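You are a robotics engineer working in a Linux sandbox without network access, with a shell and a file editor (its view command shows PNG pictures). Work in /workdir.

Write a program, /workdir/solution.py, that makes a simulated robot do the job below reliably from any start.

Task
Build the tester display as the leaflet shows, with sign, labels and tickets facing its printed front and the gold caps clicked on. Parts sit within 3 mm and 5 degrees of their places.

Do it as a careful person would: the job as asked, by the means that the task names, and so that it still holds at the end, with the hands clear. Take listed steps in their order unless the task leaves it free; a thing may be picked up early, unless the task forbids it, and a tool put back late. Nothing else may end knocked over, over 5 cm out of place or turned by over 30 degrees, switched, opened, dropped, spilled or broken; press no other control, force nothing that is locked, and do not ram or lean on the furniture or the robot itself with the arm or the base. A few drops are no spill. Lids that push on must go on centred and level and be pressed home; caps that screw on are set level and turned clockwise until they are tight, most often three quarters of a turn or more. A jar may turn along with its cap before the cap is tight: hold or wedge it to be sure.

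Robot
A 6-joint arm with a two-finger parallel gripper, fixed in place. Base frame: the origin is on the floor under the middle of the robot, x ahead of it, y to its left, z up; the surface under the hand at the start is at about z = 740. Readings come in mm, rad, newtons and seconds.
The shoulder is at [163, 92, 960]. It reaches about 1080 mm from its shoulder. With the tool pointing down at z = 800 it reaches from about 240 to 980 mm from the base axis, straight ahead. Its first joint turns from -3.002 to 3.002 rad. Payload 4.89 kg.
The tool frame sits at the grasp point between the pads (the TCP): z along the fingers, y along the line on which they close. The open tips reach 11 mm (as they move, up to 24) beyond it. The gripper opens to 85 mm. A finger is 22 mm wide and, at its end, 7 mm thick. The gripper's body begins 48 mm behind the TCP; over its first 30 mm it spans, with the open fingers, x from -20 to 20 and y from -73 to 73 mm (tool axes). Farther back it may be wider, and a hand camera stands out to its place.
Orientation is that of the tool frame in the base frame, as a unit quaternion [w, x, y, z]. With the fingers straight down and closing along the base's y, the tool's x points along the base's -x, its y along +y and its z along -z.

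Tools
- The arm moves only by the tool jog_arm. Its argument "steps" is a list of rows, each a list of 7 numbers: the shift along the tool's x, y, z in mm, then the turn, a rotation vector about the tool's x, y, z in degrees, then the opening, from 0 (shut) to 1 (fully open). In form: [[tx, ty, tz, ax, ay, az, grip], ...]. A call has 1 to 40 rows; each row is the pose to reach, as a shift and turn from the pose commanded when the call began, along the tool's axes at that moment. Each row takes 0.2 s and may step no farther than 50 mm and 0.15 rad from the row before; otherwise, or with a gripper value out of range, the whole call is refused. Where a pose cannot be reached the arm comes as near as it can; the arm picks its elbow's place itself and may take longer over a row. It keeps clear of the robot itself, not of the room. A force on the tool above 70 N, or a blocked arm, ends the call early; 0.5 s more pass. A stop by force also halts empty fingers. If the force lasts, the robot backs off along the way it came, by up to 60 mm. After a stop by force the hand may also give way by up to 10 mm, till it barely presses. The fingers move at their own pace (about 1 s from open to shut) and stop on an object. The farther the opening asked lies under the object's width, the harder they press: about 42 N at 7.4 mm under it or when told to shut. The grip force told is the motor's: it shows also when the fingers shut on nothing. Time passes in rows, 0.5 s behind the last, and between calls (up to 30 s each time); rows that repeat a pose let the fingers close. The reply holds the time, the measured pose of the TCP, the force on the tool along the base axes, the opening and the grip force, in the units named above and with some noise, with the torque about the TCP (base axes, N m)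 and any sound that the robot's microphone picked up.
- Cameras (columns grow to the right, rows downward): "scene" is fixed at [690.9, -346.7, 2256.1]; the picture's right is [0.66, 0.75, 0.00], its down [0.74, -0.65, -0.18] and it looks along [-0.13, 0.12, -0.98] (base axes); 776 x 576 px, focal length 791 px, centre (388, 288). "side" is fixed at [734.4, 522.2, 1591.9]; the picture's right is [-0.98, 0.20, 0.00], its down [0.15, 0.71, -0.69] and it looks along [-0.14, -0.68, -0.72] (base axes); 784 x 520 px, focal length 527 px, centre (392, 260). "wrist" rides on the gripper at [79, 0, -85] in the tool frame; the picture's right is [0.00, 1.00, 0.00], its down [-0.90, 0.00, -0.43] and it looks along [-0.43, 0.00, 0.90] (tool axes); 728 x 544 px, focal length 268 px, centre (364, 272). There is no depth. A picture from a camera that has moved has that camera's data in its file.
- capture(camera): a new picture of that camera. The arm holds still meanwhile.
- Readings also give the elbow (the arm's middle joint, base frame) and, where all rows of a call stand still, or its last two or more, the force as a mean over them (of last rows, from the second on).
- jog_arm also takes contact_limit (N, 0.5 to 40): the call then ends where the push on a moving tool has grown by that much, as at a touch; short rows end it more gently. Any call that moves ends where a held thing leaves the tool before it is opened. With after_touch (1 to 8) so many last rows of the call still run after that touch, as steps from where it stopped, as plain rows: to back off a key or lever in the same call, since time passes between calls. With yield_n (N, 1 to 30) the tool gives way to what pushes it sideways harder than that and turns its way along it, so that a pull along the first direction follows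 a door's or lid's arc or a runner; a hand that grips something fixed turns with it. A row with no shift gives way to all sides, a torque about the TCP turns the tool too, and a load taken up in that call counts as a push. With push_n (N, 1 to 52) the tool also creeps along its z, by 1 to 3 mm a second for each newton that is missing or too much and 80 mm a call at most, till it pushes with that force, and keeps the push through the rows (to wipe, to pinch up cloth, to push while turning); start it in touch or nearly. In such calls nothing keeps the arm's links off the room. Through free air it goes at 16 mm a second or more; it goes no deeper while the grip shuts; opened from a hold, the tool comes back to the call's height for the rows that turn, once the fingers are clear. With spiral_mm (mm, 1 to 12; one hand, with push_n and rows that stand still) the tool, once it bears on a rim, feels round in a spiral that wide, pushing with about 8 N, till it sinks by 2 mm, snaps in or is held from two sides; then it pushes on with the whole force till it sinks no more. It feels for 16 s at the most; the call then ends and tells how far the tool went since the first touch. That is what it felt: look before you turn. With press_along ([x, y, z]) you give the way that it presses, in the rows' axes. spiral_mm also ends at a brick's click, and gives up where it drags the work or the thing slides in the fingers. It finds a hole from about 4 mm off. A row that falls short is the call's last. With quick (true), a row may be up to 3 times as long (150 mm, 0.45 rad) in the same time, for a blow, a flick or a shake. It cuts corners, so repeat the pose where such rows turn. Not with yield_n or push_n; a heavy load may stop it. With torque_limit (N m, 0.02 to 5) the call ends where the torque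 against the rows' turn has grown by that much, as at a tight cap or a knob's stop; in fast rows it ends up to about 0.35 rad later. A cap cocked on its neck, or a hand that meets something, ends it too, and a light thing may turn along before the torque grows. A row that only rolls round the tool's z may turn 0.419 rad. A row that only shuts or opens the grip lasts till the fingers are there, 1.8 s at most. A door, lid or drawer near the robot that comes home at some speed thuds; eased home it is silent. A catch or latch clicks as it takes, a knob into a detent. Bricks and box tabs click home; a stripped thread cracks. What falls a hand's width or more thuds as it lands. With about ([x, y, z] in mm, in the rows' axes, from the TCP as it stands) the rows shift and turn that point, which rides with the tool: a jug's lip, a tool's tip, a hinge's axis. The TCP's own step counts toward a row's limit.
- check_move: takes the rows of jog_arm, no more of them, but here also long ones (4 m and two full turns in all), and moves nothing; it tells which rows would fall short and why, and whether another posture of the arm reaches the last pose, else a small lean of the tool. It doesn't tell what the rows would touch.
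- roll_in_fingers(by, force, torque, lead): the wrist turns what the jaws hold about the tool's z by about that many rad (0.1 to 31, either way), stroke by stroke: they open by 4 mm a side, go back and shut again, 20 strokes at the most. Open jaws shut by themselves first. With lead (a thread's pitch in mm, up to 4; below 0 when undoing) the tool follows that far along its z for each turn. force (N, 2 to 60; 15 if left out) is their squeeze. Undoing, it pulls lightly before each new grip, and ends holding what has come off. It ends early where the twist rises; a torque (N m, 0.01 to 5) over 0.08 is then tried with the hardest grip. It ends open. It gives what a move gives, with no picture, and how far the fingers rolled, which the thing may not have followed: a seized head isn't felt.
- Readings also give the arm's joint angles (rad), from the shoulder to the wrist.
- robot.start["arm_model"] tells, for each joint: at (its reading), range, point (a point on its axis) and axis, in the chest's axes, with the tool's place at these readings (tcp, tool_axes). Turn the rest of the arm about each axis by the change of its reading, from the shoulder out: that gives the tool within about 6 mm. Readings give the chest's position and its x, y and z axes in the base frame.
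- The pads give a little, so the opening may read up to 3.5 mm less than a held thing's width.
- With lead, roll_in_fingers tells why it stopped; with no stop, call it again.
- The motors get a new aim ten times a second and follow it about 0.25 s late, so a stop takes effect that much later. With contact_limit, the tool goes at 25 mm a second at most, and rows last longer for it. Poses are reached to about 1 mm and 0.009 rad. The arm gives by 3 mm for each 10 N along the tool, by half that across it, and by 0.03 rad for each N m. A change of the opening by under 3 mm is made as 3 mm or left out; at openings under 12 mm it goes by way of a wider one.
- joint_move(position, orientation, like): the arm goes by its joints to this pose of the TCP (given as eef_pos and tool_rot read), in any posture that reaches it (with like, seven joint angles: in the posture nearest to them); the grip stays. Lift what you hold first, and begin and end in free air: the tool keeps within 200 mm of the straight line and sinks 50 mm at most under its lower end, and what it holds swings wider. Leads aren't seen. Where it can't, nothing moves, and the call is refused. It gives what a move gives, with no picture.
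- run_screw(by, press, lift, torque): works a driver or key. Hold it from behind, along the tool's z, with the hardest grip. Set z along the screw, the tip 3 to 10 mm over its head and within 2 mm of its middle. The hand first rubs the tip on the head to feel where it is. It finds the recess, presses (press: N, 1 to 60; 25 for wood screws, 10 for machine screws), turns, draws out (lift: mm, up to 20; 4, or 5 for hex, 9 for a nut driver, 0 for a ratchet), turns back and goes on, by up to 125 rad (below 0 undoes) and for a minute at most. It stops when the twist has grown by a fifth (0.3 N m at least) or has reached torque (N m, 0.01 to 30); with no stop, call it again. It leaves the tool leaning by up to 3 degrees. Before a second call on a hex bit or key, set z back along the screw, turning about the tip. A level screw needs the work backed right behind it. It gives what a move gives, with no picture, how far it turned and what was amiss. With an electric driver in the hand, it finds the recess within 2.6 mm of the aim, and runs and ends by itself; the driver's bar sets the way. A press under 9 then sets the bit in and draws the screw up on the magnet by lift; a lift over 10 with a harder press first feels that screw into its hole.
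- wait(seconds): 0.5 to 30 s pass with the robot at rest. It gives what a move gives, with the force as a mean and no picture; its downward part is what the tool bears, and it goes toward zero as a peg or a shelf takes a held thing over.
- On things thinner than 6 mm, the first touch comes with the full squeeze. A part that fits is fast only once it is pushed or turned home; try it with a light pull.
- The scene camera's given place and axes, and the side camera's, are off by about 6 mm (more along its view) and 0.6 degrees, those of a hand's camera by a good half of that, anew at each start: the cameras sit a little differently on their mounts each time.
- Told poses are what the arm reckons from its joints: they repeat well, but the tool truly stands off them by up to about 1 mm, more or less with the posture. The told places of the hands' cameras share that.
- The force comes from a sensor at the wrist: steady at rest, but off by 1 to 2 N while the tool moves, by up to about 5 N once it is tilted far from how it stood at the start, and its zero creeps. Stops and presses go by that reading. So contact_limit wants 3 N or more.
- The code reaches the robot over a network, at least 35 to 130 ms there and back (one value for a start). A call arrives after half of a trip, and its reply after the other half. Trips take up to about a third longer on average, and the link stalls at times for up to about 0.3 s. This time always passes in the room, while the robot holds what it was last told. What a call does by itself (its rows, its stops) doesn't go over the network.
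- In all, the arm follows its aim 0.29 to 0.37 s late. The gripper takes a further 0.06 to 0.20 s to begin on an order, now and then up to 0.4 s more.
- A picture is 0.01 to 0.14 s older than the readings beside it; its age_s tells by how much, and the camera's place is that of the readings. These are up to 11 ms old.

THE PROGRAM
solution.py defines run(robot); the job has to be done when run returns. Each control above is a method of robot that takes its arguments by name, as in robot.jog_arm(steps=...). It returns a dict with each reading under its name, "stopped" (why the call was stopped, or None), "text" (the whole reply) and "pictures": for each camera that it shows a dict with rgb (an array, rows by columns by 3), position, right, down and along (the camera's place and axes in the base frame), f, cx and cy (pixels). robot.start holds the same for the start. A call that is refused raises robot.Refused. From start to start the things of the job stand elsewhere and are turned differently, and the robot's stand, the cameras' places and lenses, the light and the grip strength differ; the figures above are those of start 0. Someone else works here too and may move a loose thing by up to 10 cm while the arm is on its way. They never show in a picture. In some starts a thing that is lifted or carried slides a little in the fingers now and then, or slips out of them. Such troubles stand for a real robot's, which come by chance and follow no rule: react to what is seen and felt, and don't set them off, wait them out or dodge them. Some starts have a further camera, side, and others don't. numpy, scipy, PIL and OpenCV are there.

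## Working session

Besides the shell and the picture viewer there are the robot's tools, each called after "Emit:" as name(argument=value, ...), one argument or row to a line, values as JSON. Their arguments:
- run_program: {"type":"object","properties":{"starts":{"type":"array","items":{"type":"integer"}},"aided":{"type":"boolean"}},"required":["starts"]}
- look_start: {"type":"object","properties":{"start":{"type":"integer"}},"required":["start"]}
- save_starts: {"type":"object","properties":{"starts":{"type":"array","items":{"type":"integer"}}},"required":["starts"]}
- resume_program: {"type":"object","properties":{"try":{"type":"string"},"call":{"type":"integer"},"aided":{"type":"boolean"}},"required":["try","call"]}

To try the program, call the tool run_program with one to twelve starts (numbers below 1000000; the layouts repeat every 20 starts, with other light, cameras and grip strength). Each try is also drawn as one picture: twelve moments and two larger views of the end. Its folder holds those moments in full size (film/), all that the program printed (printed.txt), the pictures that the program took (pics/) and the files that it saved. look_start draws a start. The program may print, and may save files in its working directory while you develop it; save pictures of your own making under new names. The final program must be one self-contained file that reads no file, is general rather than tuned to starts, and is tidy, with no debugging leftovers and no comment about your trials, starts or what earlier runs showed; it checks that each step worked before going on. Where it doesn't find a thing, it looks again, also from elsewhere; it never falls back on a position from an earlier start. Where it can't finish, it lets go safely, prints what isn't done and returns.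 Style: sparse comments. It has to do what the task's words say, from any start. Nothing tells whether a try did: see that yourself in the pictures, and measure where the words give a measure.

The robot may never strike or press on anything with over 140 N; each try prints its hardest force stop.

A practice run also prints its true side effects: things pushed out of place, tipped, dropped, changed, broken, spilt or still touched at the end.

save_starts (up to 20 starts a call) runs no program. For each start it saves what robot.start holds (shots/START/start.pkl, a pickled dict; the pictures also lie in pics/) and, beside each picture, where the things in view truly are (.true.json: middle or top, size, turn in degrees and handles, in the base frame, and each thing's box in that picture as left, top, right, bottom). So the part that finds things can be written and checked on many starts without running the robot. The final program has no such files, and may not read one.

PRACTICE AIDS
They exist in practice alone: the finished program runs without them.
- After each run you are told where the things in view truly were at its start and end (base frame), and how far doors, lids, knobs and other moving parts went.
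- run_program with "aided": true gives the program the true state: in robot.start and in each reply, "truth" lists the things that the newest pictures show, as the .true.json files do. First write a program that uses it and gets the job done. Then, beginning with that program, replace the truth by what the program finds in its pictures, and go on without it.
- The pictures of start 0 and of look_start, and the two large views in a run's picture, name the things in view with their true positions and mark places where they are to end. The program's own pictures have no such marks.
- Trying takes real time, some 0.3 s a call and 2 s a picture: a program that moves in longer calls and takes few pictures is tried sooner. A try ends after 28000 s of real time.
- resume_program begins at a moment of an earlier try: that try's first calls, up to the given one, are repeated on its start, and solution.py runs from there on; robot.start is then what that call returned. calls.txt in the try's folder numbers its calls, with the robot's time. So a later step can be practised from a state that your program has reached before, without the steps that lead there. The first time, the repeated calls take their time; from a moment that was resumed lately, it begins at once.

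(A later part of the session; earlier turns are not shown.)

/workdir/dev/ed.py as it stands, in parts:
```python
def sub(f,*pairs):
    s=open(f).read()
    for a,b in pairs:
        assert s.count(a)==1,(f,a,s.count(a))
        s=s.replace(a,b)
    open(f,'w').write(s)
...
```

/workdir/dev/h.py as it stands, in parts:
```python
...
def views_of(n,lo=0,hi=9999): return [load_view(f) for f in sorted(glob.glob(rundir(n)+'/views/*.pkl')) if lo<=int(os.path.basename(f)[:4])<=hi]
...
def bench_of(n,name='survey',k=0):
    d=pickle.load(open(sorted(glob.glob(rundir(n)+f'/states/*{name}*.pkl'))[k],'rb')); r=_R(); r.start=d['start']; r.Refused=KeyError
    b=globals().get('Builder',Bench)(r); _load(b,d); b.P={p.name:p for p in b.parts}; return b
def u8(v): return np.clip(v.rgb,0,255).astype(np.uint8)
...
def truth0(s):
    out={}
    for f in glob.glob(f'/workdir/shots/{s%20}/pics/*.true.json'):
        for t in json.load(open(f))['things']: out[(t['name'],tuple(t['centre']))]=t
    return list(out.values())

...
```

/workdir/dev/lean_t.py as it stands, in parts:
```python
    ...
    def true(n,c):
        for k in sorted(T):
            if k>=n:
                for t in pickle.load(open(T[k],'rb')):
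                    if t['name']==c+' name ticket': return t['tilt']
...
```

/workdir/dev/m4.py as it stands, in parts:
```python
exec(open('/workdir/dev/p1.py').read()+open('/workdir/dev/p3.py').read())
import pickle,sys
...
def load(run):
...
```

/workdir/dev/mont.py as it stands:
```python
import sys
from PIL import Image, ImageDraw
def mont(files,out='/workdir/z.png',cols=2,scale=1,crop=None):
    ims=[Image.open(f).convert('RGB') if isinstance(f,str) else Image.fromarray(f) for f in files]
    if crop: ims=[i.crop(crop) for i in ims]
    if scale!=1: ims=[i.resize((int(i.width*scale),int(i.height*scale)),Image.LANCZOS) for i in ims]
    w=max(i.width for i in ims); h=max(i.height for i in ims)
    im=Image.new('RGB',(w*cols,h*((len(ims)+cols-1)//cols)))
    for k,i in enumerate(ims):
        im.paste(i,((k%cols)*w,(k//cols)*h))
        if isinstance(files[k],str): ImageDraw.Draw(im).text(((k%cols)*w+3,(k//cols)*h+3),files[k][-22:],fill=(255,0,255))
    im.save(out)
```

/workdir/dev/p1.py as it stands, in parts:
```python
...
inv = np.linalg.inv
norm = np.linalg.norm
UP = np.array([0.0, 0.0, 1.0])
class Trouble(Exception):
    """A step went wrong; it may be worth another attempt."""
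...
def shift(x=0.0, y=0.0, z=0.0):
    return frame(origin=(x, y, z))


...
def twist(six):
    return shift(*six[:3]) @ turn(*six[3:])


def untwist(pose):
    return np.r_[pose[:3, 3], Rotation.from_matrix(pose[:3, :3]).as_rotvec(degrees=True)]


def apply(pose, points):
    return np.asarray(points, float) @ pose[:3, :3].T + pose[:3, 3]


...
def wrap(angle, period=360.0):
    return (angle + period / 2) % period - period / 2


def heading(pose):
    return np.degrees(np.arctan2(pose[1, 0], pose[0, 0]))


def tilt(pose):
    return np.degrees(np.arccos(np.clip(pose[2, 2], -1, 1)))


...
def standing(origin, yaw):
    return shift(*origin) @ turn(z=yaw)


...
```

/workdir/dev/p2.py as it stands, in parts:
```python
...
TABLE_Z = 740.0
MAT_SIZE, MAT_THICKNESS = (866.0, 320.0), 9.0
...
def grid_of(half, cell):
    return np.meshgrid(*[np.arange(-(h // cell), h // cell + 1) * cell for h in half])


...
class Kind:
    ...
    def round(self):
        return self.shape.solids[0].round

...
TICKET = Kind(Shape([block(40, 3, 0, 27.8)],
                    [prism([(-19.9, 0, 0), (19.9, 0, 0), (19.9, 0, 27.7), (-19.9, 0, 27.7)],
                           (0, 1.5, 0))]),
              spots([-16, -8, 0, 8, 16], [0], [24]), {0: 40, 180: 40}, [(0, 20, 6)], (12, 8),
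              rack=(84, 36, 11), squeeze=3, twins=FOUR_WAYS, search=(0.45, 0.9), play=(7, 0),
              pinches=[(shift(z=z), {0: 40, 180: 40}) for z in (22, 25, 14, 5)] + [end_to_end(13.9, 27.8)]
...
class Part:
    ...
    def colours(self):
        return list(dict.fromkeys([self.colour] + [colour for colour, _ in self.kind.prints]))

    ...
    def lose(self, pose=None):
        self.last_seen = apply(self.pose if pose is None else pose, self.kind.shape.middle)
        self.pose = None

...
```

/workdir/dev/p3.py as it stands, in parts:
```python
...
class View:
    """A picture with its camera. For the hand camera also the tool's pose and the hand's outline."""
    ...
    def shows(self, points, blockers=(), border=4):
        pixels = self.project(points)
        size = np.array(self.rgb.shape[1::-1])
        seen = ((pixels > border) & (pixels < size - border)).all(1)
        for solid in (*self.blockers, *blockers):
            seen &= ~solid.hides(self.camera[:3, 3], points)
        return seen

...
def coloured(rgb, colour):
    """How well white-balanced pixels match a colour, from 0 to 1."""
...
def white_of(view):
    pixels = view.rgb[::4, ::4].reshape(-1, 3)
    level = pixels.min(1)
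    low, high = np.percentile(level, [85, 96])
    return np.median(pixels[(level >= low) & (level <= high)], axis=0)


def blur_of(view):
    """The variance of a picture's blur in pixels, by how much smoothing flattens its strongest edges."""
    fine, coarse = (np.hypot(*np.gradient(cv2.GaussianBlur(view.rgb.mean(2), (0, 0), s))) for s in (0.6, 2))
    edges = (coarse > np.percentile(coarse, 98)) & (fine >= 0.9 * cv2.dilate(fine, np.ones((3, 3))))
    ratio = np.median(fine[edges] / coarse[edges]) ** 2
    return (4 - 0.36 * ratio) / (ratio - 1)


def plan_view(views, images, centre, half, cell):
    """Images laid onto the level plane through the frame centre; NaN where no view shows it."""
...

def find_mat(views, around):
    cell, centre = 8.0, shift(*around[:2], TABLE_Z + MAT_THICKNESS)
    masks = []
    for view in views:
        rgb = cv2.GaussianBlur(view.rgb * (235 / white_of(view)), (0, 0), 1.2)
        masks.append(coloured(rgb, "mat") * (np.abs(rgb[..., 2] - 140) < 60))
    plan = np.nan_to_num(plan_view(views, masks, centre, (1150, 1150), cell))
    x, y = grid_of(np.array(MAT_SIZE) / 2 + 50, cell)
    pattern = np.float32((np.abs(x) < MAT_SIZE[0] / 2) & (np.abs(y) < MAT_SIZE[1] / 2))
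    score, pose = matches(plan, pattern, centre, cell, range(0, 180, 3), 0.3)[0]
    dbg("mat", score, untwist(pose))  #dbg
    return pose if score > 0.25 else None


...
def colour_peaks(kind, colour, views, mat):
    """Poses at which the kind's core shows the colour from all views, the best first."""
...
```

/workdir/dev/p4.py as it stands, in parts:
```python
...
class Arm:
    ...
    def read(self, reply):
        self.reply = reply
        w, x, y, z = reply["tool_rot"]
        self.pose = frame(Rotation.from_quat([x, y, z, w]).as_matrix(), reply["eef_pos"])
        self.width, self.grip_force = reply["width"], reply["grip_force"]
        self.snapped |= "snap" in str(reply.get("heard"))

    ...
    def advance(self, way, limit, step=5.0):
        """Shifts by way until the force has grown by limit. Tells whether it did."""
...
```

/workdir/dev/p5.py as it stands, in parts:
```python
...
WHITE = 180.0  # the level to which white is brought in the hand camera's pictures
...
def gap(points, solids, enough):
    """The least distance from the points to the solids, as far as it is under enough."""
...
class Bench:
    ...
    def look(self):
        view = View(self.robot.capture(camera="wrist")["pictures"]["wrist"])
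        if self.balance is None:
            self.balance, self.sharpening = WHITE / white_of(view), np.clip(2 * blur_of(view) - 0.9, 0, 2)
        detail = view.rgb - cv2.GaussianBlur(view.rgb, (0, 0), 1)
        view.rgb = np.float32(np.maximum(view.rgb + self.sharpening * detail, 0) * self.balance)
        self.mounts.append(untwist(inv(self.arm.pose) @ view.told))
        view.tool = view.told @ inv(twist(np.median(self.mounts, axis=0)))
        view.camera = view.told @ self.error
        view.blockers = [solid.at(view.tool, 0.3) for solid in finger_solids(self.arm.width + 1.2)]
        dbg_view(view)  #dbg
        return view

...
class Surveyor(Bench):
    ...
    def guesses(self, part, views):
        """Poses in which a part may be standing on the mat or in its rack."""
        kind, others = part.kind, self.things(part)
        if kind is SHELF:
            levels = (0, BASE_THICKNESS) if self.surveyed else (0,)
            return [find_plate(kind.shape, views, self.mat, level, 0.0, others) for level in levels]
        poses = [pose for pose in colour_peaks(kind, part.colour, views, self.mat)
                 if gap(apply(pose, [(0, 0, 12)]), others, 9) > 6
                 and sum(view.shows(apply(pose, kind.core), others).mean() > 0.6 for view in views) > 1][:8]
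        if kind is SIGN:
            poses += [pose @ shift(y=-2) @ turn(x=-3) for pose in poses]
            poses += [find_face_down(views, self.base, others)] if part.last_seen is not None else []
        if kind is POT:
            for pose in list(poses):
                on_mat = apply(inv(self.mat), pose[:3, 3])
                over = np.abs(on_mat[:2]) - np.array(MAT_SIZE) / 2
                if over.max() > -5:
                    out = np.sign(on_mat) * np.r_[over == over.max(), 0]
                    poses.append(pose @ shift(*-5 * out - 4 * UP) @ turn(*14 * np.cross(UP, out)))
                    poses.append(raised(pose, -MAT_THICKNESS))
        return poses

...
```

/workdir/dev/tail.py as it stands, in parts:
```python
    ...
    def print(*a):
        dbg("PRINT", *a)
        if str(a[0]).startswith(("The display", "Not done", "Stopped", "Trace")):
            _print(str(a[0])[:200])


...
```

```bash
cd /workdir; cat dev/h.py; sed -n 1,60p dev/p2.py; ls shots | head -30; ls shots/1000 shots/1000/pics
```

```text
"""offline harness: exec(open('dev/h.py').read())"""
import sys,glob,pickle,os,json,time
sys.path.insert(0,'/workdir/dev')
from mont import mont
exec(''.join(open(f).read() for f in sorted(glob.glob('/workdir/dev/p[1-9].py')))+open('/workdir/dev/tail.py').read())
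LEVEL=1
def dbg(*a,level=1):
    if level<=LEVEL: print(' '.join(_fmt(x) for x in a))
def dbg_view(v): pass
def dbg_state(*a,**k): pass
def rundir(n):
    n,_,s=str(n).partition('/'); return glob.glob(f'/workdir/runs/{int(n):03d}_'+(f'start{s}' if s else '*'))[0]
def load_view(f):
    d=pickle.load(open(f,'rb')); v=View.__new__(View); v.__dict__.update(d); v.rgb=np.float32(v.rgb)
    v.blockers=[Solid(-h,h,r,p) for h,r,p in d['blockers']]; v.n=int(os.path.basename(f)[:4]); return v
def views_of(n,lo=0,hi=9999): return [load_view(f) for f in sorted(glob.glob(rundir(n)+'/views/*.pkl')) if lo<=int(os.path.basename(f)[:4])<=hi]
def view_at(n,k): return load_view(rundir(n)+f'/views/{k:04d}.pkl')
class _R: pass
def bench_of(n,name='survey',k=0):
    d=pickle.load(open(sorted(glob.glob(rundir(n)+f'/states/*{name}*.pkl'))[k],'rb')); r=_R(); r.start=d['start']; r.Refused=KeyError
    b=globals().get('Builder',Bench)(r); _load(b,d); b.P={p.name:p for p in b.parts}; return b
def u8(v): return np.clip(v.rgb,0,255).astype(np.uint8)
def overlay(v,shape,pose,size=70,s=3,**h):
    t=Trace(v,shape,pose,1,**h); H,W=v.rgb.shape[:2]
    if size:
        c=np.median(t.pixels,0).astype(int) if len(t.pixels) else np.array([364,272]); c=np.clip(c,size,[W-size,H-size]); o=c-size
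        a=u8(v)[o[1]:o[1]+2*size,o[0]:o[0]+2*size]
    else: a=u8(v); o=np.zeros(2)
    a=cv2.resize(a,None,fx=s,fy=s,interpolation=cv2.INTER_CUBIC)
    for p in ((t.pixels-o+.5)*s-.5).round().astype(int): cv2.circle(a,tuple(map(int,p)),0 if size else 1,(255,0,0),-1)
    return a
def truth0(s):
    out={}
    for f in glob.glob(f'/workdir/shots/{s%20}/pics/*.true.json'):
        for t in json.load(open(f))['things']: out[(t['name'],tuple(t['centre']))]=t
    return list(out.values())

TN={POST:'grooved post',SIGN:'header sign',SUPPORT:'shelf support',SHELF:'display shelf'}
def tname(p): return TN.get(p.kind) or {TESTER:p.colour+' tester',POT:p.colour+' cream pot',TICKET:p.colour+' name ticket'}.get(p.kind)
def compare(b,T):
    out=[]
    for p in b.parts:
        if p.pose is None: out.append(p.name+' MISSING'); continue
        c=[t for t in T if t['name']==tname(p)]
        if not c: continue
        m=apply(p.pose,(0,0,c[0]['size'][2]/2)); t=min(c,key=lambda t:norm(m-t['centre']))
        e=m-t['centre']; y=wrap(heading(p.pose)-t['yaw'],180 if len(p.kind.spins)==2 else 360)
        out.append(f"{p.name} {norm(e[:2]):.1f}/{e[2]:.1f}/{y:.0f}"+('!!' if norm(e)>2 or abs(y)>3 else ''))
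    return '; '.join(out)
# ---------------------------------------------------------------- the kit and the leaflet

TABLE_Z = 740.0
MAT_SIZE, MAT_THICKNESS = (866.0, 320.0), 9.0
BASE_THICKNESS, LEAFLET_WIDTH, WALL_Y = 26.0, 420.0, 485.0
POST_X, POST_Y, SUPPORT_X, SHELF_Y, POT_Y, TICKET_Y = 107.5, 71.0, 118.0, 21.0, -41.0, -78.0
POT_XS, TESTER_XS = (-96.0, -32.0, 32.0, 96.0), (-81.0, -27.0, 27.0, 81.0)
POST_TOP, GROOVE, SHOULDER, SHELF_TOP = 210.0, 60.0, 66.0, 18.0
LABEL_HALF_ANGLE, LABEL_HEIGHTS = 52.0, np.arange(19.0, 56.0, 1.5)
LID_WORDS = {"green": ("sage", 22.8, 9.6), "blue": ("almond", 29.1, 6.6), "brown": ("shea", 26.1, 10.5)}
TICKET_WORDS = {"green": ("sage", 29.6, 10.6), "blue": ("almond", 31.1, 6.5), "brown": ("shea", 30.0, 11.4)}


class Plate(Shape):
    """A white board with slots (x, y, width, depth) and round wells (x, y, radius) in its top."""

    def __init__(self, size, bottom, top, slots, wells):
        self.size, self.slots, self.wells = size, slots, wells
        edges = [rectangle(*size, top, spacing=5)]
        edges += [rectangle(w, d, top, x, y, hole=True) for x, y, w, d in slots]
        edges += [circle(r, top, x, y, hole=True, count=28) for x, y, r in wells]
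        super().__init__([block(*size, bottom, top)], edges, bright=True)

    def over_holes(self, points, margin=1.5):
        x, y = points[:, :2].T
        return np.any([np.maximum(np.abs(x - a) - w / 2, np.abs(y - b) - d / 2) < margin for a, b, w, d in self.slots]
                      + [np.hypot(x - a, y - b) - radius < margin for a, b, radius in self.wells], axis=0)

    def drawing(self, cell):
        x, y = grid_of(np.array(self.size) / 2 + 9, cell / 3)
        shade = np.where((np.abs(x) < self.size[0] / 2) & (np.abs(y) < self.size[1] / 2), 1.0, 0.55)
        for cx, cy, width, depth in self.slots:
            shade[(np.abs(x - cx) < width / 2) & (np.abs(y - cy) < depth / 2)] = 0.3
        for cx, cy, radius in self.wells:
            shade[np.hypot(x - cx, y - cy) < radius] = 0.8
        return cv2.resize(shade.astype(np.float32), None, fx=1 / 3, fy=1 / 3,
                          interpolation=cv2.INTER_AREA)


def grid_of(half, cell):
    return np.meshgrid(*[np.arange(-(h // cell), h // cell + 1) * cell for h in half])


def post_shape():
    middle = POST_TOP / 2
    edges = prism([(-10, -9, middle), (10, -9, middle), (10, 9, middle), (-10, 9, middle)],
                  (0, 0, middle))
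    edges = edges[(edges[:, 0] < 9.9) | (np.abs(edges[:, 1]) > 3.9) | (edges[:, 2] < middle)]
    mouth = [(10, -3.9, POST_TOP), (4, -3.9, POST_TOP), (4, 3.9, POST_TOP), (10, 3.9, POST_TOP)]
    return Shape([block(20, 18, 0, POST_TOP), drum(3.1, POST_TOP, POST_TOP + 9)],
                 [edges] + [line(a, b, UP) for a, b in zip(mouth, mouth[1:])])


def stepped(width, shoulder, upper_width, top):
    half = [(width / 2, 0), (width / 2, shoulder), (upper_width / 2, shoulder), (upper_width / 2, top)]
    return half + [(-a, z) for a, z in half[::-1]]


def spots(xs, ys, zs):
    return np.array(list(itertools.product(xs, ys, zs)), float)
0
1
10
1000
1001
1002
1003
1004
1005
1006
1007
1008
1009
1010
1011
1012
1013
1014
1015
1016
1017
1018
1019
1020
1021
1022
1023
1024
1025
1026
shots/1000:
pics
start.pkl

shots/1000/pics:
000_scene.json
000_scene.png
000_scene.true.json
000_side.json
000_side.png
000_side.true.json
000_wrist.json
000_wrist.png
000_wrist.true.json
```

```bash
cd /workdir; grep -n "COLOURS = " -A 12 dev/p2.py; python3 - <<'E'
import json,pickle
d=json.load(open('shots/1000/pics/000_scene.true.json')); print(list(d)); print([t for t in d['things'] if 'sign' in t['name']])
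s=pickle.load(open('shots/1000/start.pkl','rb')); print(list(s), list(s['pictures']), list(s['pictures']['scene']))
E
ls shots | wc -l; cat dev/surv_t.py; cat /tmp/t9.py
```

```text
163:COLOURS = {"mat": (211, 25, 0.10, 0.42), "wood": (26, 9, 0.40, 0.90), "sign": (156, 20, 0.22, 1),
164-           "gold": (42, 8, 0.45, 1), "pink": (340, 18, 0.33, 1), "teal": (179, 14, 0.36, 1),
165-           "orange": (28, 9, 0.62, 1), "purple": (268, 20, 0.30, 1), "green": (118, 26, 0.20, 1),
166-           "blue": (222, 14, 0.36, 1), "brown": (18, 9, 0.28, 0.85), "steel": (0, 999, -1, 0.16),
167-           "white": (0, 999, -1, 0.09), "dark": (0, 999, -1, 1), "shaded blue": (226, 16, 0.22, 1)}
168-BRIGHTNESS = {"steel": (25, 160), "white": (90, 999), "dark": (-1, 35), "shaded blue": (25, 68)}
169-
170-
171-@dataclass(eq=False)
172-class Part:
173-    """A part, its place on the base, how deep it sinks in there, and the parts that take it."""
174-    name: str
175-    kind: Kind
['time_s', 'things']
[{'name': 'header sign', 'centre': [873.0, -78.0, 797.0], 'size': [206.0, 3.0, 88.0], 'yaw': -135.0, 'tilt': 3, 'foot_top_z': [753.0, 841.0], 'box': [527, 397, 659, 408]}]
['stopped', 'text', 'time', 'eef_pos', 'tool_rot', 'force', 'moment', 'width', 'grip_force', 'joint angles', 'elbow', 'chest position', 'chest axes', 'pictures', 'arm_model'] ['scene', 'wrist', 'side'] ['position', 'right', 'down', 'along', 'f', 'cx', 'cy', 'age_s', 'rgb']
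120
exec(open('dev/h.py').read())
LEVEL=0
for key in sys.argv[1:]:
    b=bench_of(key,'before_left_post'); old={p.name:p.pose for p in b.parts}
    V=views_of(key,0,40)[:9]
    for v in V: v.camera=v.told@b.error
    for p in b.parts: p.pose=p.home=None
    b.surveyed=False; out=[]; low=(9,'')
    order = (SHELF, POST, SIGN, TESTER, SUPPORT, POT, CAP, TICKET, CUP)
    for p in sorted(b.parts,key=lambda p:order.index(p.kind)):
        pose,score=b.locate(p,V); p.pose=pose if score>.42 else None
        low=min(low,(round(score,2),p.name))
        d=99 if pose is None else min(norm((pose-old[q.name])[:3,3]) for q in b.parts if q.kind is p.kind and q.colour==p.colour)
        if d>3: out.append(f'{p.name} {d:.0f} {score:.2f}')
    print(key,low,out,flush=True)
exec(open('dev/h.py').read())
key=sys.argv[1]
b=bench_of(key,'before_left_post'); p=b.P['steel cup']; print(untwist(inv(b.mat)@p.pose))
V=views_of(key,0,40)[:9]
for v in V: v.camera=v.told@b.error
old=p.pose; p.pose=None; ims=[]
for g in b.guesses(p,V):
    pose,sh=b.refit(p,g,V,9); print(untwist(inv(b.mat)@g)[:3].round(),untwist(inv(b.mat)@pose).round(),round(sh,2),round(colour_share(p,pose,V,b.things(p)),2))
for v in V[:8]: ims.append(cv2.resize(overlay(v,CUP.shape,old,0,1),(400,300),interpolation=cv2.INTER_AREA))
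cv2.imwrite('/tmp/a.png',np.vstack([np.hstack(ims[:4]),np.hstack(ims[4:])])[...,::-1])
```

```bash
cd /workdir; export OMP_NUM_THREADS=1 OPENBLAS_NUM_THREADS=1; cat > dev/mat_t.py <<'E'
exec(open('dev/h.py').read())
rec=[]
def dbg(*a,level=1): rec.append(a)
starts=[int(s) for s in sys.argv[1:]] or sorted(int(s) for s in os.listdir('shots'))
res=[]
for s in starts:
    st=pickle.load(open(f'shots/{s}/start.pkl','rb'))
    T=[t for f in glob.glob(f'shots/{s}/pics/*.true.json') for t in json.load(open(f))['things'] if t['name']=='header sign']
    if not T: T=[t for t in truth0(s) if t['name']=='header sign']
    sign=standing(np.r_[T[0]['centre'][:2],749],-135)
    true=sign@shift(307,-127)
    v=View(st['pictures']['scene']); rec.clear()
    find_mat([v],np.array(st['eef_pos']))
    _,score,tw=rec[0]; pose=twist(tw); e=untwist(inv(true)@pose)
    x,y=grid_of((420,150),10); P=apply(true,np.stack([x,y,0*x],-1)).reshape(-1,3)
    seen=v.shows(P); w=white_of(v); c=np.median(v.colours(P[seen])*235/w,axis=0)
    hsv=cv2.cvtColor(np.float32(c)[None,None],cv2.COLOR_RGB2HSV)[0,0]
    res.append((score,f'{s} score {score:.2f} err {e[0]:.0f} {e[1]:.0f} {wrap(heading(inv(true)@pose),180):.0f} seen {seen.mean():.2f} white {w.round()} mat hsv {hsv[0]:.0f} {hsv[1]:.2f} {hsv[2]:.0f}'))
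res.sort()
for r in res[:22]+res[-4:]: print(r[1])
print(len(res),np.median([r[0] for r in res]))
E
time python3 dev/mat_t.py
```

```text
155 score 0.27 err 5 -8 0 seen 1.00 white [255. 255. 255.] mat hsv 198 0.18 199
152 score 0.29 err 3 1 0 seen 1.00 white [191. 191. 178.] mat hsv 209 0.15 146
1036 score 0.30 err -6 -2 0 seen 1.00 white [165. 157. 142.] mat hsv 212 0.16 149
1080 score 0.30 err -3 4 0 seen 1.00 white [193. 185. 171.] mat hsv 209 0.11 127
1075 score 0.31 err 4 -10 0 seen 1.00 white [198. 188. 171.] mat hsv 210 0.14 147
1031 score 0.32 err -9 1 0 seen 1.00 white [201. 200. 184.] mat hsv 208 0.15 146
261 score 0.32 err 9 -0 0 seen 1.00 white [182. 180. 167.] mat hsv 210 0.18 148
148 score 0.33 err -17 5 0 seen 1.00 white [181. 172. 146.] mat hsv 208 0.14 146
1051 score 0.33 err 1 -8 0 seen 1.00 white [187. 186. 173.] mat hsv 209 0.17 147
16 score 0.34 err -17 11 0 seen 1.00 white [190. 190. 177.] mat hsv 208 0.15 141
11 score 0.35 err 8 -10 0 seen 1.00 white [194. 195. 177.] mat hsv 208 0.17 150
0 score 0.35 err -5 24 3 seen 1.00 white [240. 231. 216.] mat hsv 208 0.17 141
1001 score 0.35 err -10 -6 0 seen 1.00 white [167. 158. 138.] mat hsv 212 0.16 143
1087 score 0.35 err 1 -29 3 seen 1.00 white [194. 187. 169.] mat hsv 207 0.13 141
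1003 score 0.36 err -10 4 0 seen 1.00 white [191. 188. 170.] mat hsv 210 0.18 150
1056 score 0.36 err 3 -2 0 seen 1.00 white [201. 191. 171.] mat hsv 208 0.13 130
1033 score 0.36 err 12 2 0 seen 1.00 white [180. 202. 199.] mat hsv 204 0.16 138
1021 score 0.37 err -8 -11 3 seen 1.00 white [149. 146. 134.] mat hsv 209 0.18 130
1023 score 0.37 err -4 -7 0 seen 1.00 white [251. 227. 191.] mat hsv 211 0.16 141
1079 score 0.37 err -8 -17 0 seen 1.00 white [185. 181. 173.] mat hsv 212 0.19 149
1020 score 0.37 err -1 1 0 seen 1.00 white [175. 172. 153.] mat hsv 211 0.16 155
1072 score 0.37 err 5 -7 6 seen 1.00 white [174. 174. 160.] mat hsv 212 0.17 161
1070 score 0.44 err 1 -8 0 seen 1.00 white [194. 182. 161.] mat hsv 213 0.17 151
18 score 0.44 err -1 2 0 seen 1.00 white [158. 164. 155.] mat hsv 212 0.20 161
1045 score 0.44 err 2 -12 0 seen 1.00 white [182. 172. 160.] mat hsv 212 0.19 155
1006 score 0.45 err -4 -8 0 seen 1.00 white [163. 165. 154.] mat hsv 210 0.19 153
120 0.41458021104335785
real	0m19.667s
user	0m18.690s
sys	0m0.634s
```

```bash
cd /workdir; export OMP_NUM_THREADS=1 OPENBLAS_NUM_THREADS=1; cat > /tmp/m1.py <<'E'
exec(open('dev/h.py').read())
rows=[]
for s in (155,152,1036,1080):
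    st=pickle.load(open(f'shots/{s}/start.pkl','rb')); view=View(st['pictures']['scene'])
    rgb = cv2.GaussianBlur(view.rgb * (235 / white_of(view)), (0, 0), 1.2)
    m=coloured(rgb, "mat") * (np.abs(rgb[..., 2] - 140) < 60)
    rows.append(np.vstack([cv2.resize(u8(view),(388,288),interpolation=cv2.INTER_AREA),cv2.resize(np.uint8(np.dstack([m]*3)*255),(388,288),interpolation=cv2.INTER_AREA)]))
cv2.imwrite('/tmp/a.png',np.hstack(rows)[...,::-1])
E
python3 /tmp/m1.py
```

```text
(no output)
```

View /tmp/a.png

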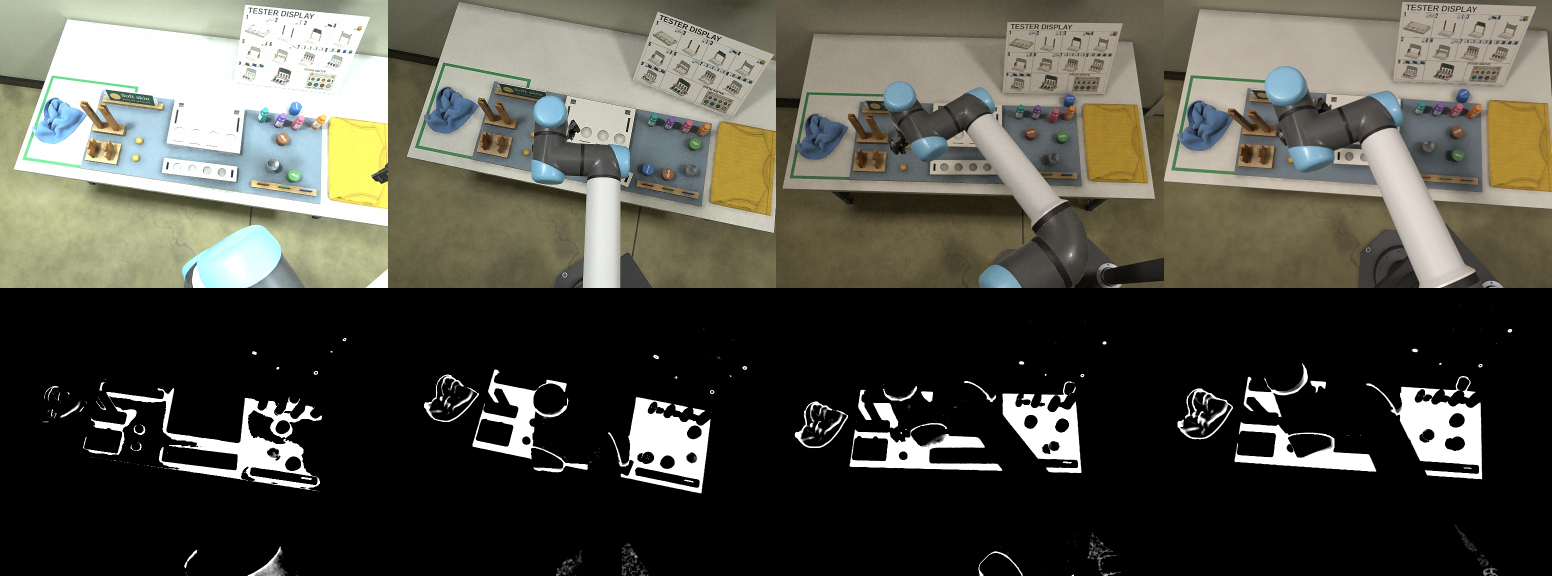

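```bash
cd /workdir; export OMP_NUM_THREADS=1 OPENBLAS_NUM_THREADS=1; cat > /tmp/m2.py <<'E'
exec(open('dev/h.py').read())
res=[]
for d in sorted(glob.glob('runs/0[23]*_start*')):
    n,s=os.path.basename(d).split('_start'); 
    if int(n)<22: continue
    key=f'{int(n)}/{s}'
    try: b=bench_of(key,'before_left_post'); v=views_of(key,0,12)[0]
    except Exception as e: continue
    x, y = grid_of(np.array(MAT_SIZE) / 2 - 20, 8)
    points = apply(b.mat, np.stack([x, y, 0 * x], -1)).reshape(-1, 3)
    v.camera=v.told
    rgb=v.colours(points[v.shows(points)])
    m=coloured(rgb,'mat')>.5
    loose=(rgb[:,2]>rgb[:,0]+5)&(rgb[:,2]<1.6*rgb[:,0])&(rgb[:,1]<160)
    c=np.median(rgb[m],0); c2=np.median(rgb[loose],0)
    res.append((c[2]/c[0],f'{key} n {len(rgb)} share {m.mean():.2f} {loose.mean():.2f} R/G {c[0]/c[1]:.3f} {c2[0]/c2[1]:.3f} B/G {c[2]/c[1]:.3f} {c2[2]/c2[1]:.3f} G {c[1]:.0f} bal {np.round(180/b.balance)}',c))
res.sort(key=lambda r:r[0])
for r in res[:8]+res[-6:]: print(r[1])
C=np.array([r[2] for r in res]); print(len(res),np.percentile(C[:,1],[0,5,25,50,75,95,100]).round(),np.median(C/C[:,1:2],0))
E
time python3 /tmp/m2.py
```

```text
34/161 n 2845 share 0.48 0.50 R/G 0.954 0.957 B/G 1.115 1.113 G 110 bal [255. 254. 223.]
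33/161 n 2847 share 0.48 0.50 R/G 0.955 0.956 B/G 1.116 1.114 G 110 bal [255. 254. 223.]
23/213 n 2756 share 0.45 0.47 R/G 0.890 0.890 B/G 1.100 1.100 G 77 bal [197. 184. 159.]
31/284 n 2866 share 0.46 0.47 R/G 0.897 0.898 B/G 1.114 1.111 G 98 bal [213. 204. 181.]
28/257 n 2689 share 0.43 0.44 R/G 0.897 0.895 B/G 1.116 1.111 G 80 bal [184. 178. 151.]
22/204 n 2848 share 0.49 0.50 R/G 0.898 0.898 B/G 1.120 1.113 G 112 bal [190. 182. 168.]
34/162 n 2787 share 0.54 0.54 R/G 0.891 0.891 B/G 1.113 1.112 G 108 bal [238. 220. 192.]
26/247 n 2791 share 0.50 0.52 R/G 0.887 0.890 B/G 1.109 1.107 G 114 bal [194. 186. 160.]
31/276 n 2873 share 0.53 0.55 R/G 0.875 0.876 B/G 1.134 1.128 G 100 bal [149. 153. 143.]
23/221 n 2817 share 0.53 0.55 R/G 0.875 0.876 B/G 1.135 1.130 G 106 bal [182. 183. 175.]
28/262 n 2788 share 0.49 0.50 R/G 0.879 0.877 B/G 1.140 1.139 G 90 bal [174. 175. 163.]
32/146 n 2822 share 0.52 0.55 R/G 0.874 0.875 B/G 1.135 1.131 G 106 bal [174. 173. 165.]
32/144 n 2810 share 0.51 0.54 R/G 0.873 0.875 B/G 1.136 1.136 G 104 bal [151. 148. 139.]
23/216 n 2845 share 0.52 0.55 R/G 0.870 0.871 B/G 1.134 1.128 G 131 bal [174. 185. 180.]
91 [ 56.  79.  95. 102. 106. 114. 131.] [0.88 1.   1.13]
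real	0m2.885s
user	0m1.549s
sys	0m0.772s
```

```bash
cd /workdir; export OMP_NUM_THREADS=1 OPENBLAS_NUM_THREADS=1; cat > /tmp/m3.py <<'E'
exec(open('dev/h.py').read())
res=[]
for s in sorted(int(s) for s in os.listdir('shots')):
    st=pickle.load(open(f'shots/{s}/start.pkl','rb')); v=View(st['pictures']['wrist']); w=white_of(v)
    res.append((w.max(),s,w.round(),round(float((v.rgb.max(2)>253).mean()),2),round(float(blur_of(v)),2), round(float(np.std(v.rgb-cv2.medianBlur(v.rgb,3))),1)))
res.sort(key=lambda r:(r[0],r[3]))
for r in res[:6]+res[-10:]: print(r[1:])
res.sort(key=lambda r:-r[4]); print([ (r[1],r[4]) for r in res[:6]])
res.sort(key=lambda r:-r[5]/r[0]); print([ (r[1],r[5],r[0]) for r in res[:6]])
res.sort(key=lambda r:r[2][2]/r[2][0]); print([ (r[1],r[2]) for r in res[:4]+res[-4:]])
E
time python3 /tmp/m3.py
```

```text
(4, array([123., 113., 100.], dtype=float32), 0.0, 0.13, 4.2)
(1092, array([123., 115.,  97.], dtype=float32), 0.0, 0.11, 3.8)
(10, array([127., 126., 116.], dtype=float32), 0.0, 0.17, 3.1)
(1068, array([128., 123., 117.], dtype=float32), 0.0, 0.43, 2.2)
(1000, array([134., 133., 120.], dtype=float32), 0.0, 0.35, 2.5)
(1026, array([138., 128., 119.], dtype=float32), 0.0, 0.21, 3.0)
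(1070, array([212., 200., 173.], dtype=float32), 0.0, 0.12, 3.9)
(1019, array([215., 205., 189.], dtype=float32), 0.0, 0.37, 3.1)
(12, array([217., 201., 173.], dtype=float32), 0.0, 0.89, 1.9)
(1010, array([220., 211., 202.], dtype=float32), 0.0, 0.81, 1.7)
(1037, array([222., 201., 170.], dtype=float32), 0.0, 0.58, 1.9)
(2, array([222., 218., 201.], dtype=float32), 0.01, 0.47, 3.1)
(0, array([223., 221., 214.], dtype=float32), 0.01, 0.52, 2.7)
(1031, array([237., 226., 198.], dtype=float32), 0.04, 0.2, 3.8)
(1053, array([237., 232., 212.], dtype=float32), 0.04, 0.22, 5.3)
(161, array([255., 255., 233.], dtype=float32), 0.16, 0.33, 3.8)
[(1025, 1.13), (1059, 1.11), (1040, 1.06), (1090, 1.05), (1058, 1.04), (1074, 1.03)]
[(1067, 8.8, np.float32(199.0)), (13, 8.5, np.float32(202.0)), (1011, 6.0, np.float32(167.0)), (8, 6.5, np.float32(188.0)), (4, 4.2, np.float32(123.0)), (1008, 5.8, np.float32(170.0))]
[(1058, array([190., 172., 143.], dtype=float32)), (1085, array([166., 150., 127.], dtype=float32)), (1037, array([222., 201., 170.], dtype=float32)), (1056, array([210., 188., 164.], dtype=float32)), (1001, array([172., 178., 169.], dtype=float32)), (152, array([169., 177., 167.], dtype=float32)), (1013, array([166., 171., 165.], dtype=float32)), (1086, array([140., 142., 143.], dtype=float32))]
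real	0m7.026s
user	0m6.341s
sys	0m0.501s
```

```bash
cd /workdir; cp -r dev/old10 /tmp/old10_copy 2>/dev/null; mkdir -p dev/old11; cp dev/p[1-6].py dev/old11/; grep -n "def set_down" -A 32 dev/p6.py; grep -n "def nudge" -A 40 dev/p6.py; grep -n "def see_to" -A 62 dev/p6.py; grep -n "def lose" -B2 -A 8 dev/p2.py; cat dev/ed.py
```

```text
559:    def set_down(self, goal):
560-        """Puts the held part in its rack or on the mat. Tells whether it did."""
561-        arm = self.arm
562-        self.travel(raised(goal.pose @ inv(self.hold), goal.depth + 20))
563-        view = self.look()
564-        with contextlib.suppress(Trouble):
565-            self.feel_hold(view)
566-        if goal.depth and self.held.kind is TICKET:
567-            slot, share = fit(TICKET_RACK_SLOT, goal.pose, [view], (2, 2, 0, 0, 0, 1), (3, 3, 0, 0, 0, 1),
568-                              blockers=self.things())
569-            dbg("rack slot", untwist(inv(goal.pose) @ slot), share)  #dbg
570-            goal.pose = slot if share > 0.7 else goal.pose
571-        if goal.depth:
572-            if not self.seat(goal.pose, goal.depth, 16):
573-                return False
574-        else:
575-            arm.glide(raised(goal.pose @ inv(self.hold), 20))
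576-            if not arm.advance(-13 * UP, 3, 3):
577-                arm.advance(-21 * UP, 3, 1.2)
578-        dbg("set down", self.height_over(goal.pose))  #dbg
579-        self.let_go(goal.pose)
580-        return True
581-
582-    def put_away(self, rack=True):
583-        """Sets down what the fingers hold, wherever that can be done."""
584-        goals = [goal for goal in self.resting_places(self.held) if rack or not goal.depth]
585-        while found := self.plan(self.held, goals):
586-            if self.set_down(found[1]):
587-                return
588-            goals = [goal for goal in goals if not goal.depth]
589-        for spot in self.free_spots(self.held)[:1]:
590-            with contextlib.suppress(NoWay):
591-                self.travel(self.within_reach(raised(spot, 60 + self.held.kind.shape.height) @ pointing_down()))
270:    def nudges(self, part):
271-        """Strokes that bring a part into the open, the best first: from where, by how much, whether on its top."""
272-        shape, solids, options = part.kind.shape, self.obstacles(part), []
273-        middle, skin = apply(part.pose, shape.middle), apply(part.pose, shape.skin)
274-        fence = solids + [block(2000, 200, -99, 99, 0, -MAT_SIZE[1] / 2 - 100).at(self.mat)]
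275-        choice = [grasp for grasp in grasps(part) if slant(part.pose @ grasp.entry) < 25][::1 + 2 * part.kind.round]
276-
277-        def outside(way, distance):
278-            points = middle + np.arange(0, shape.radius + 20, 0.5)[:, None] * way
279-            return points[np.argmax(shape.distance(apply(inv(part.pose), points)) > distance)]
280-
281-        for angle, length in itertools.product(range(0, 360, 20), (20, 50)):
282-            way = turn(z=angle)[:3, 0]
283-            rooms = [gap(skin + share * length * way + 2.5 * UP, fence, 25) for share in (0, 0.3, 0.65, 1)]
284-            if min(rooms) > min(rooms[0], 2) - 0.7:
285-                cost = min(20, self.ease(shift(*length * way) @ part.pose, choice, solids)) - rooms[-1] / 5
286-                cost += self.rng.uniform(0, 3)
287-                options.append((cost, np.r_[outside(-way, 17)[:2], skin[:, 2].min() + 1], (length + 6) * way, False))
288-                rolls = part.kind.round and part.fallen and abs(way @ part.pose[:3, 2]) < 0.5
289-                if rolls or skin[:, 2].min() > self.mat[2, 3] + 3:
290-                    options.append((cost + 2, outside(UP, 0), length * way, True))
291-        return [option[1:] for option in sorted(options, key=lambda option: option[0])]
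292-
293-
294-class Builder(Planner):
295-    """Takes the parts one by one, seats them, checks them, and puts right what has gone wrong."""
296-
297-    def __init__(self, robot):
298-        super().__init__(robot)
299-        self.grasp, self.firmness = None, 0.0
300-        self.upset = False
301-
302-    def approach(self, part, choose):
303-        """Brings the hand over a part and makes sure of where that is. Returns choose's grasp and goal."""
304-        arm = self.arm
305-        for _ in range(4):
306-            found = choose(part)
307-            if found is None:
308-                return None
309-            grasp, before = found[0], part.pose
310-            if abs(arm.opening - grasp.opening) > 3:
--
595:    def nudge(self, part):
596-        """Pushes or rolls a part that the fingers can't get round into the open, with their shut tips."""
597-        arm = self.arm
598-        arm.grip(0)
599-        for point, stroke, on_top in self.nudges(part):
600-            with contextlib.suppress(NoWay):
601-                tool = self.fingertips_at(part, point, stroke)
602-                self.travel(raised(tool, 22))
603-                break
604-        else:
605-            raise Trouble(f"the hand can't get at the {part.name}")
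606-        dbg("nudge", apply(inv(self.mat), point), stroke @ self.mat[:3, :3], on_top, slant(tool))  #dbg
607-        touched = arm.advance(-25 * UP, 3, 3)
608-        if on_top:
609-            arm.press(4, stroke)
610-        else:
611-            arm.settle(raised(arm.pose, 0.6 * touched))
612-            arm.advance(stroke, 7)
613-            arm.glide(shift(*25 * UP - 3 * unit(stroke)) @ arm.aim, 10)
614-        part.pose = shift(*stroke) @ part.pose
615-
616-    def move(self, part):
617-        """Takes a part to its place, or a step nearer to that."""
618-        found = None if part.fallen and len(part.misses) > 1 else self.approach(part, self.next_move)
619-        if found is None:
620-            part.misses = ()
621-            self.nudge(part)
622-        else:
623-            grasp, goal = found
624-            self.close_on(part, grasp)
625-            self.lift()
626-            if goal.spin is not None:
627-                return self.install(part, goal.spin)
628-            if not self.set_down(goal):
629-                self.put_away(rack=False)
630-        pose, share = self.look_closely(part, apply(part.pose, part.kind.shape.middle))
631-        if share > 0.6:
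632-            part.pose = pose
633-        else:
634-            part.lose()
635-
719:    def see_to(self, part):
720-        """Works at a part until it sits in its place and looks right, as far as that can be done."""
721-        mended, troubles = 0, collections.Counter()
722-        for _ in range(24):
723-            try:
724-                if self.upset or part.pose is None:
725-                    self.free_hand()
726-                    self.arm.grip(FULL_OPENING)
727-                    self.survey_again()
728-                    self.upset = False
729-                self.arm.jog([self.arm.aim])  #dbg
730-                dbg_state(self, "before " + part.name)  #dbg
731-                if part.pose is None:
732-                    raise Trouble(f"the {part.name} isn't to be found")
733-                if not part.done:
734-                    self.move(part)
735-                    continue
736-                part.flaw = self.examine(part)
737-                if part.flaw is None or mended == 2:
738-                    return
739-                print(f"The {part.name} {part.flaw}.")
740-                mended += 1
741-                self.mend(part, part.flaw)
742-            except Trouble as trouble:
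743-                dbg("TROUBLE", trouble)  #dbg
744-                print(f"At the {part.name}: {str(trouble)[:70]}.")
745-                self.upset = True
746-                troubles[str(trouble)] += 1
747-                if troubles[str(trouble)] == 6:
748-                    break
749-        raise Trouble(f"the {part.name} can't be put in its place")
750-
751-    def front_views(self):
752-        stations = [(-110, 20, 60, 230, -30, 35), (0, 71, 170, 260, 0, 35), (0, -20, 40, 230, 0, 40),
753-                    (110, 20, 60, 230, 30, 35), (0, 0, 60, 330, 0, 15)]
754-        views = self.look_from([(apply(self.base, s[:3]), *s[3:]) for s in stations])
755-        self.follow_base(views)
756-        return views
757-
758-    def build(self):
759-        if "resume" in _S: _load(self, _S["resume"])  #dbg
760-        for attempts_left in (2, 1, 0):
761-            if self.surveyed: break  #dbg
762-            try:
763-                self.survey()
764-                break
765-            except Trouble:
766-                if not attempts_left:
767-                    raise
768-        for part in self.parts:
769-            if part.done: continue  #dbg
770-            self.see_to(part)
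771-        self.arm.grip(FULL_OPENING)
772-        for _ in range(2):
773-            views = self.front_views()
774-            doubtful = [part for part in self.parts if self.fault(part, views)]
775-            for part in doubtful:
776-                self.see_to(part)
777-            if not doubtful:
778-                break
779-
780-    def finish(self):
781-        """Lets go safely, takes the hand clear, and tells what isn't done."""
208-        return pose[2, 3] + 35 if self.kind is CUP and tilt(pose) < 20 else -np.inf
209-
210:    def lose(self, pose=None):
211-        self.last_seen = apply(self.pose if pose is None else pose, self.kind.shape.middle)
212-        self.pose = None
213-
214-    def solids(self):
215-        return [solid.at(self.pose) for solid in self.kind.shape.bulk]
216-
217-
218-def leaflet():
def sub(f,*pairs):
    s=open(f).read()
    for a,b in pairs:
        assert s.count(a)==1,(f,a,s.count(a))
        s=s.replace(a,b)
    open(f,'w').write(s)
def span(f,a,b,new):
    s=open(f).read(); i=s.index(a); j=s.index(b,i); open(f,'w').write(s[:i]+new+s[j:])
```

```bash
cd /workdir; export OMP_NUM_THREADS=1 OPENBLAS_NUM_THREADS=1; python3 - <<'E'
exec(open('/workdir/dev/ed.py').read())
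sub('dev/p6.py',("""                arm.advance(-21 * UP, 3, 1.2)
""","""                lying = self.held.kind is TICKET and tilt(goal.pose) > 20
                arm.advance(-(4.5 if lying else 21) * UP, 3, 1.2)
"""),
("""        else:
            raise Trouble(f"the hand can't get at the {part.name}")
""","""        else:
            part.lose()
            raise Trouble(f"the hand can't get at the {part.name}")
"""))
sub('dev/p2.py',("""MAT_SIZE, MAT_THICKNESS = (866.0, 320.0), 9.0
""","""MAT_SIZE, MAT_THICKNESS, MAT_TINT = (866.0, 320.0), 9.0, np.array([0.884, 1.0, 1.126])
"""))
sub('dev/p3.py',("""def blur_of(view):
""","""def tint_of(view, mat):
    \"\"\"The camera's colour cast, by the mat: white may be burnt out.\"\"\"
    x, y = grid_of(np.array(MAT_SIZE) / 2 - 20, 8)
    points, white = apply(mat, np.c_[x.ravel(), y.ravel(), np.zeros(x.size)]), white_of(view)
    rgb = view.colours(points)[view.shows(points)] + 1
    tints = (rgb / rgb[:, 1:2] / MAT_TINT)[rgb[:, 1] < 0.85 * white[1]]
    tint = white / white[1]
    for reach in (0.3, 0.12, 0.08, 0.08):
        near = tints[norm(tints - tint, axis=1) < reach]
        tint = np.median(near, axis=0) if len(near) > 300 else tint
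    return tint


def blur_of(view):
"""),
("""def find_mat(views, around):
    cell, centre = 8.0, shift(*around[:2], TABLE_Z + MAT_THICKNESS)
    masks = []
    for view in views:
        rgb = cv2.GaussianBlur(view.rgb * (235 / white_of(view)), (0, 0), 1.2)
        masks.append(coloured(rgb, "mat") * (np.abs(rgb[..., 2] - 140) < 60))
    plan = np.nan_to_num(plan_view(views, masks, centre, (1150, 1150), cell))
""","""def find_mat(view, around, enough):
    cell, centre, white = 8.0, shift(*around[:2], TABLE_Z + MAT_THICKNESS), white_of(view)
    rgb = cv2.GaussianBlur(view.rgb * (235 / white), (0, 0), 1.2)
    mask = coloured(rgb, "mat") * (rgb[..., 2] > 80) * (rgb[..., 2] < (200 if white.max() < 250 else 250))
    plan = np.nan_to_num(plan_view([view], [mask], centre, (1150, 1150), cell))
"""),
("return pose if score > 0.25 else None","return pose if score > enough else None"))
sub('dev/p5.py',("""            self.balance, self.sharpening = WHITE / white_of(view), np.clip(2 * blur_of(view) - 0.9, 0, 2)
""","""            self.balance = WHITE / white_of(view)[1] / tint_of(view, self.mat)
            self.sharpening = np.clip(2 * blur_of(view) - 0.9, 0, 2)
"""),
("""        for _ in range(4):
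            picture = self.robot.capture(camera="scene")["pictures"]["scene"]
            self.mat = find_mat([View(picture)], self.arm.pose[:3, 3])
""","""        for enough in (0.25, 0.22, 0.19, 0.16):
            picture = self.robot.capture(camera="scene")["pictures"]["scene"]
            self.mat = find_mat(View(picture), self.arm.pose[:3, 3], enough)
"""),
("""        poses = [pose for pose in colour_peaks(kind, part.colour, views, self.mat)
                 if gap(apply(pose, [(0, 0, 12)]), others, 9) > 6
""","""        poses = [pose for pose in colour_peaks(kind, part.colour, views, self.mat)
                 if gap(apply(pose, [(0, 0, 12)]), others, 9) > 6
"""))
E
sed -i 's/find_mat(\[v\],np.array(st\[.eef_pos.\]))/find_mat(v,np.array(st["eef_pos"]),0)/' dev/mat_t.py; python3 dev/mat_t.py | head -8; python3 dev/mat_t.py 155
cat > /tmp/m2.py <<'E'
exec(open('dev/h.py').read())
res=[]
for d in sorted(glob.glob('runs/0[23]*_start*')):
    n,s=os.path.basename(d).split('_start'); 
    if int(n)<22: continue
    key=f'{int(n)}/{s}'
    try: b=bench_of(key,'before_left_post'); v=views_of(key,0,12)[0]
    except Exception as e: continue
    v.camera=v.told; v.rgb=np.float32(v.rgb/b.balance); w=white_of(v)
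    t=tint_of(v,b.mat@shift(15,-10)); r=t/(w/w[1])
    v2=View.__new__(View); v2.__dict__.update(v.__dict__); v2.rgb=np.minimum(v.rgb*(330/w[1]),255)
    r2=tint_of(v2,b.mat)/t
    res.append((norm(r-1),key,r.round(3),r2.round(3)))
res.sort(key=lambda r:-r[0])
for r in res[:6]: print(r[1:])
print(np.median([r[2] for r in res],0), np.abs(np.array([r[3] for r in res])-1).max(0))
E
python3 /tmp/m2.py
```

```text
152 score 0.29 err 3 1 0 seen 1.00 white [191. 191. 178.] mat hsv 209 0.15 146
1036 score 0.30 err -6 -2 0 seen 1.00 white [165. 157. 142.] mat hsv 212 0.16 149
1080 score 0.30 err -3 4 0 seen 1.00 white [193. 185. 171.] mat hsv 209 0.11 127
1075 score 0.31 err 4 -10 0 seen 1.00 white [198. 188. 171.] mat hsv 210 0.14 147
1031 score 0.32 err -9 1 0 seen 1.00 white [201. 200. 184.] mat hsv 208 0.15 146
261 score 0.32 err 9 -0 0 seen 1.00 white [182. 180. 167.] mat hsv 210 0.18 148
148 score 0.33 err -17 5 0 seen 1.00 white [181. 172. 146.] mat hsv 208 0.14 146
1051 score 0.33 err 1 -8 0 seen 1.00 white [187. 186. 173.] mat hsv 209 0.17 147
155 score 0.44 err 13 -8 0 seen 1.00 white [255. 255. 255.] mat hsv 198 0.18 199
155 score 0.44 err 13 -8 0 seen 1.00 white [255. 255. 255.] mat hsv 198 0.18 199
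1 0.4429035186767578
('34/161', array([1.08, 1.  , 0.99]), array([1., 1., 1.]))
('33/161', array([1.08, 1.  , 0.99]), array([1., 1., 1.]))
('31/284', array([1.02, 1.  , 0.99]), array([1., 1., 1.]))
('28/254', array([1.02, 1.  , 0.99]), array([1., 1., 1.]))
('23/213', array([1.01, 1.  , 0.98]), array([1., 1., 1.]))
('32/143', array([1.02, 1.  , 1.  ]), array([1., 1., 1.]))
[1. 1. 1.] [0. 0. 0.]
```

```bash
cd /workdir; grep -n "^class Solid" -A 42 dev/p1.py
```

```text
93:class Solid:
94-    """A box, or an upright cylinder, between two corners."""
95-
96-    def __init__(self, low, high, round_=False, pose=np.eye(4)):
97-        low, high = np.minimum(low, high), np.maximum(low, high)
98-        self.half, self.round = (high - low) / 2, round_
99-        self.pose = pose @ shift(*(low + high) / 2)
100-
101-    def at(self, pose, grow=0.0):
102-        return Solid(-self.half - grow, self.half + grow, self.round, pose @ self.pose)
103-
104-    def local(self, points):
105-        return (points - self.pose[:3, 3]) @ self.pose[:3, :3]
106-
107-    def distance(self, points):
108-        q = np.abs(self.local(points))
109-        if self.round:
110-            q = np.stack([np.hypot(q[:, 0], q[:, 1]), q[:, 2]], 1) - self.half[1:]
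111-        else:
112-            q = q - self.half
113-        return norm(np.maximum(q, 0), axis=1) + np.minimum(q.max(1), 0)
114-
115-    def hides(self, eye, points):
116-        start = self.local(eye)
117-        way = self.local(points) - start
118-        way[np.abs(way) < 1e-9] = 1e-9
119-        a, b = (-self.half - start) / way, (self.half - start) / way
120-        enter, leave = np.minimum(a, b), np.maximum(a, b)
121-        if self.round:
122-            square = (way[:, :2] ** 2).sum(1)
123-            middle = -way[:, :2] @ start[:2] / square
124-            chord = middle ** 2 - (start[:2] @ start[:2] - self.half[0] ** 2) / square
125-            chord = np.sign(chord) * np.sqrt(np.abs(chord))
126-            enter[:, :2], leave[:, :2] = (middle - chord)[:, None], (middle + chord)[:, None]
127-        return np.maximum(enter.max(1), 0) < np.minimum(leave.min(1), 1)
128-
129-    def surface(self, spacing):
130-        axes = [np.linspace(-h, h, int(np.ceil(2 * h / spacing)) + 1) for h in self.half]
131-        grid = np.stack(np.meshgrid(*axes), -1).reshape(-1, 3)
132-        grid = grid[(np.abs(grid) > self.half - 1e-6).any(1)]
133-        if self.round:
134-            grid[:, :2] = unit(grid[:, :2]) * np.abs(grid[:, :2]).max(1, keepdims=True)
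135-        return apply(self.pose, grid)
```

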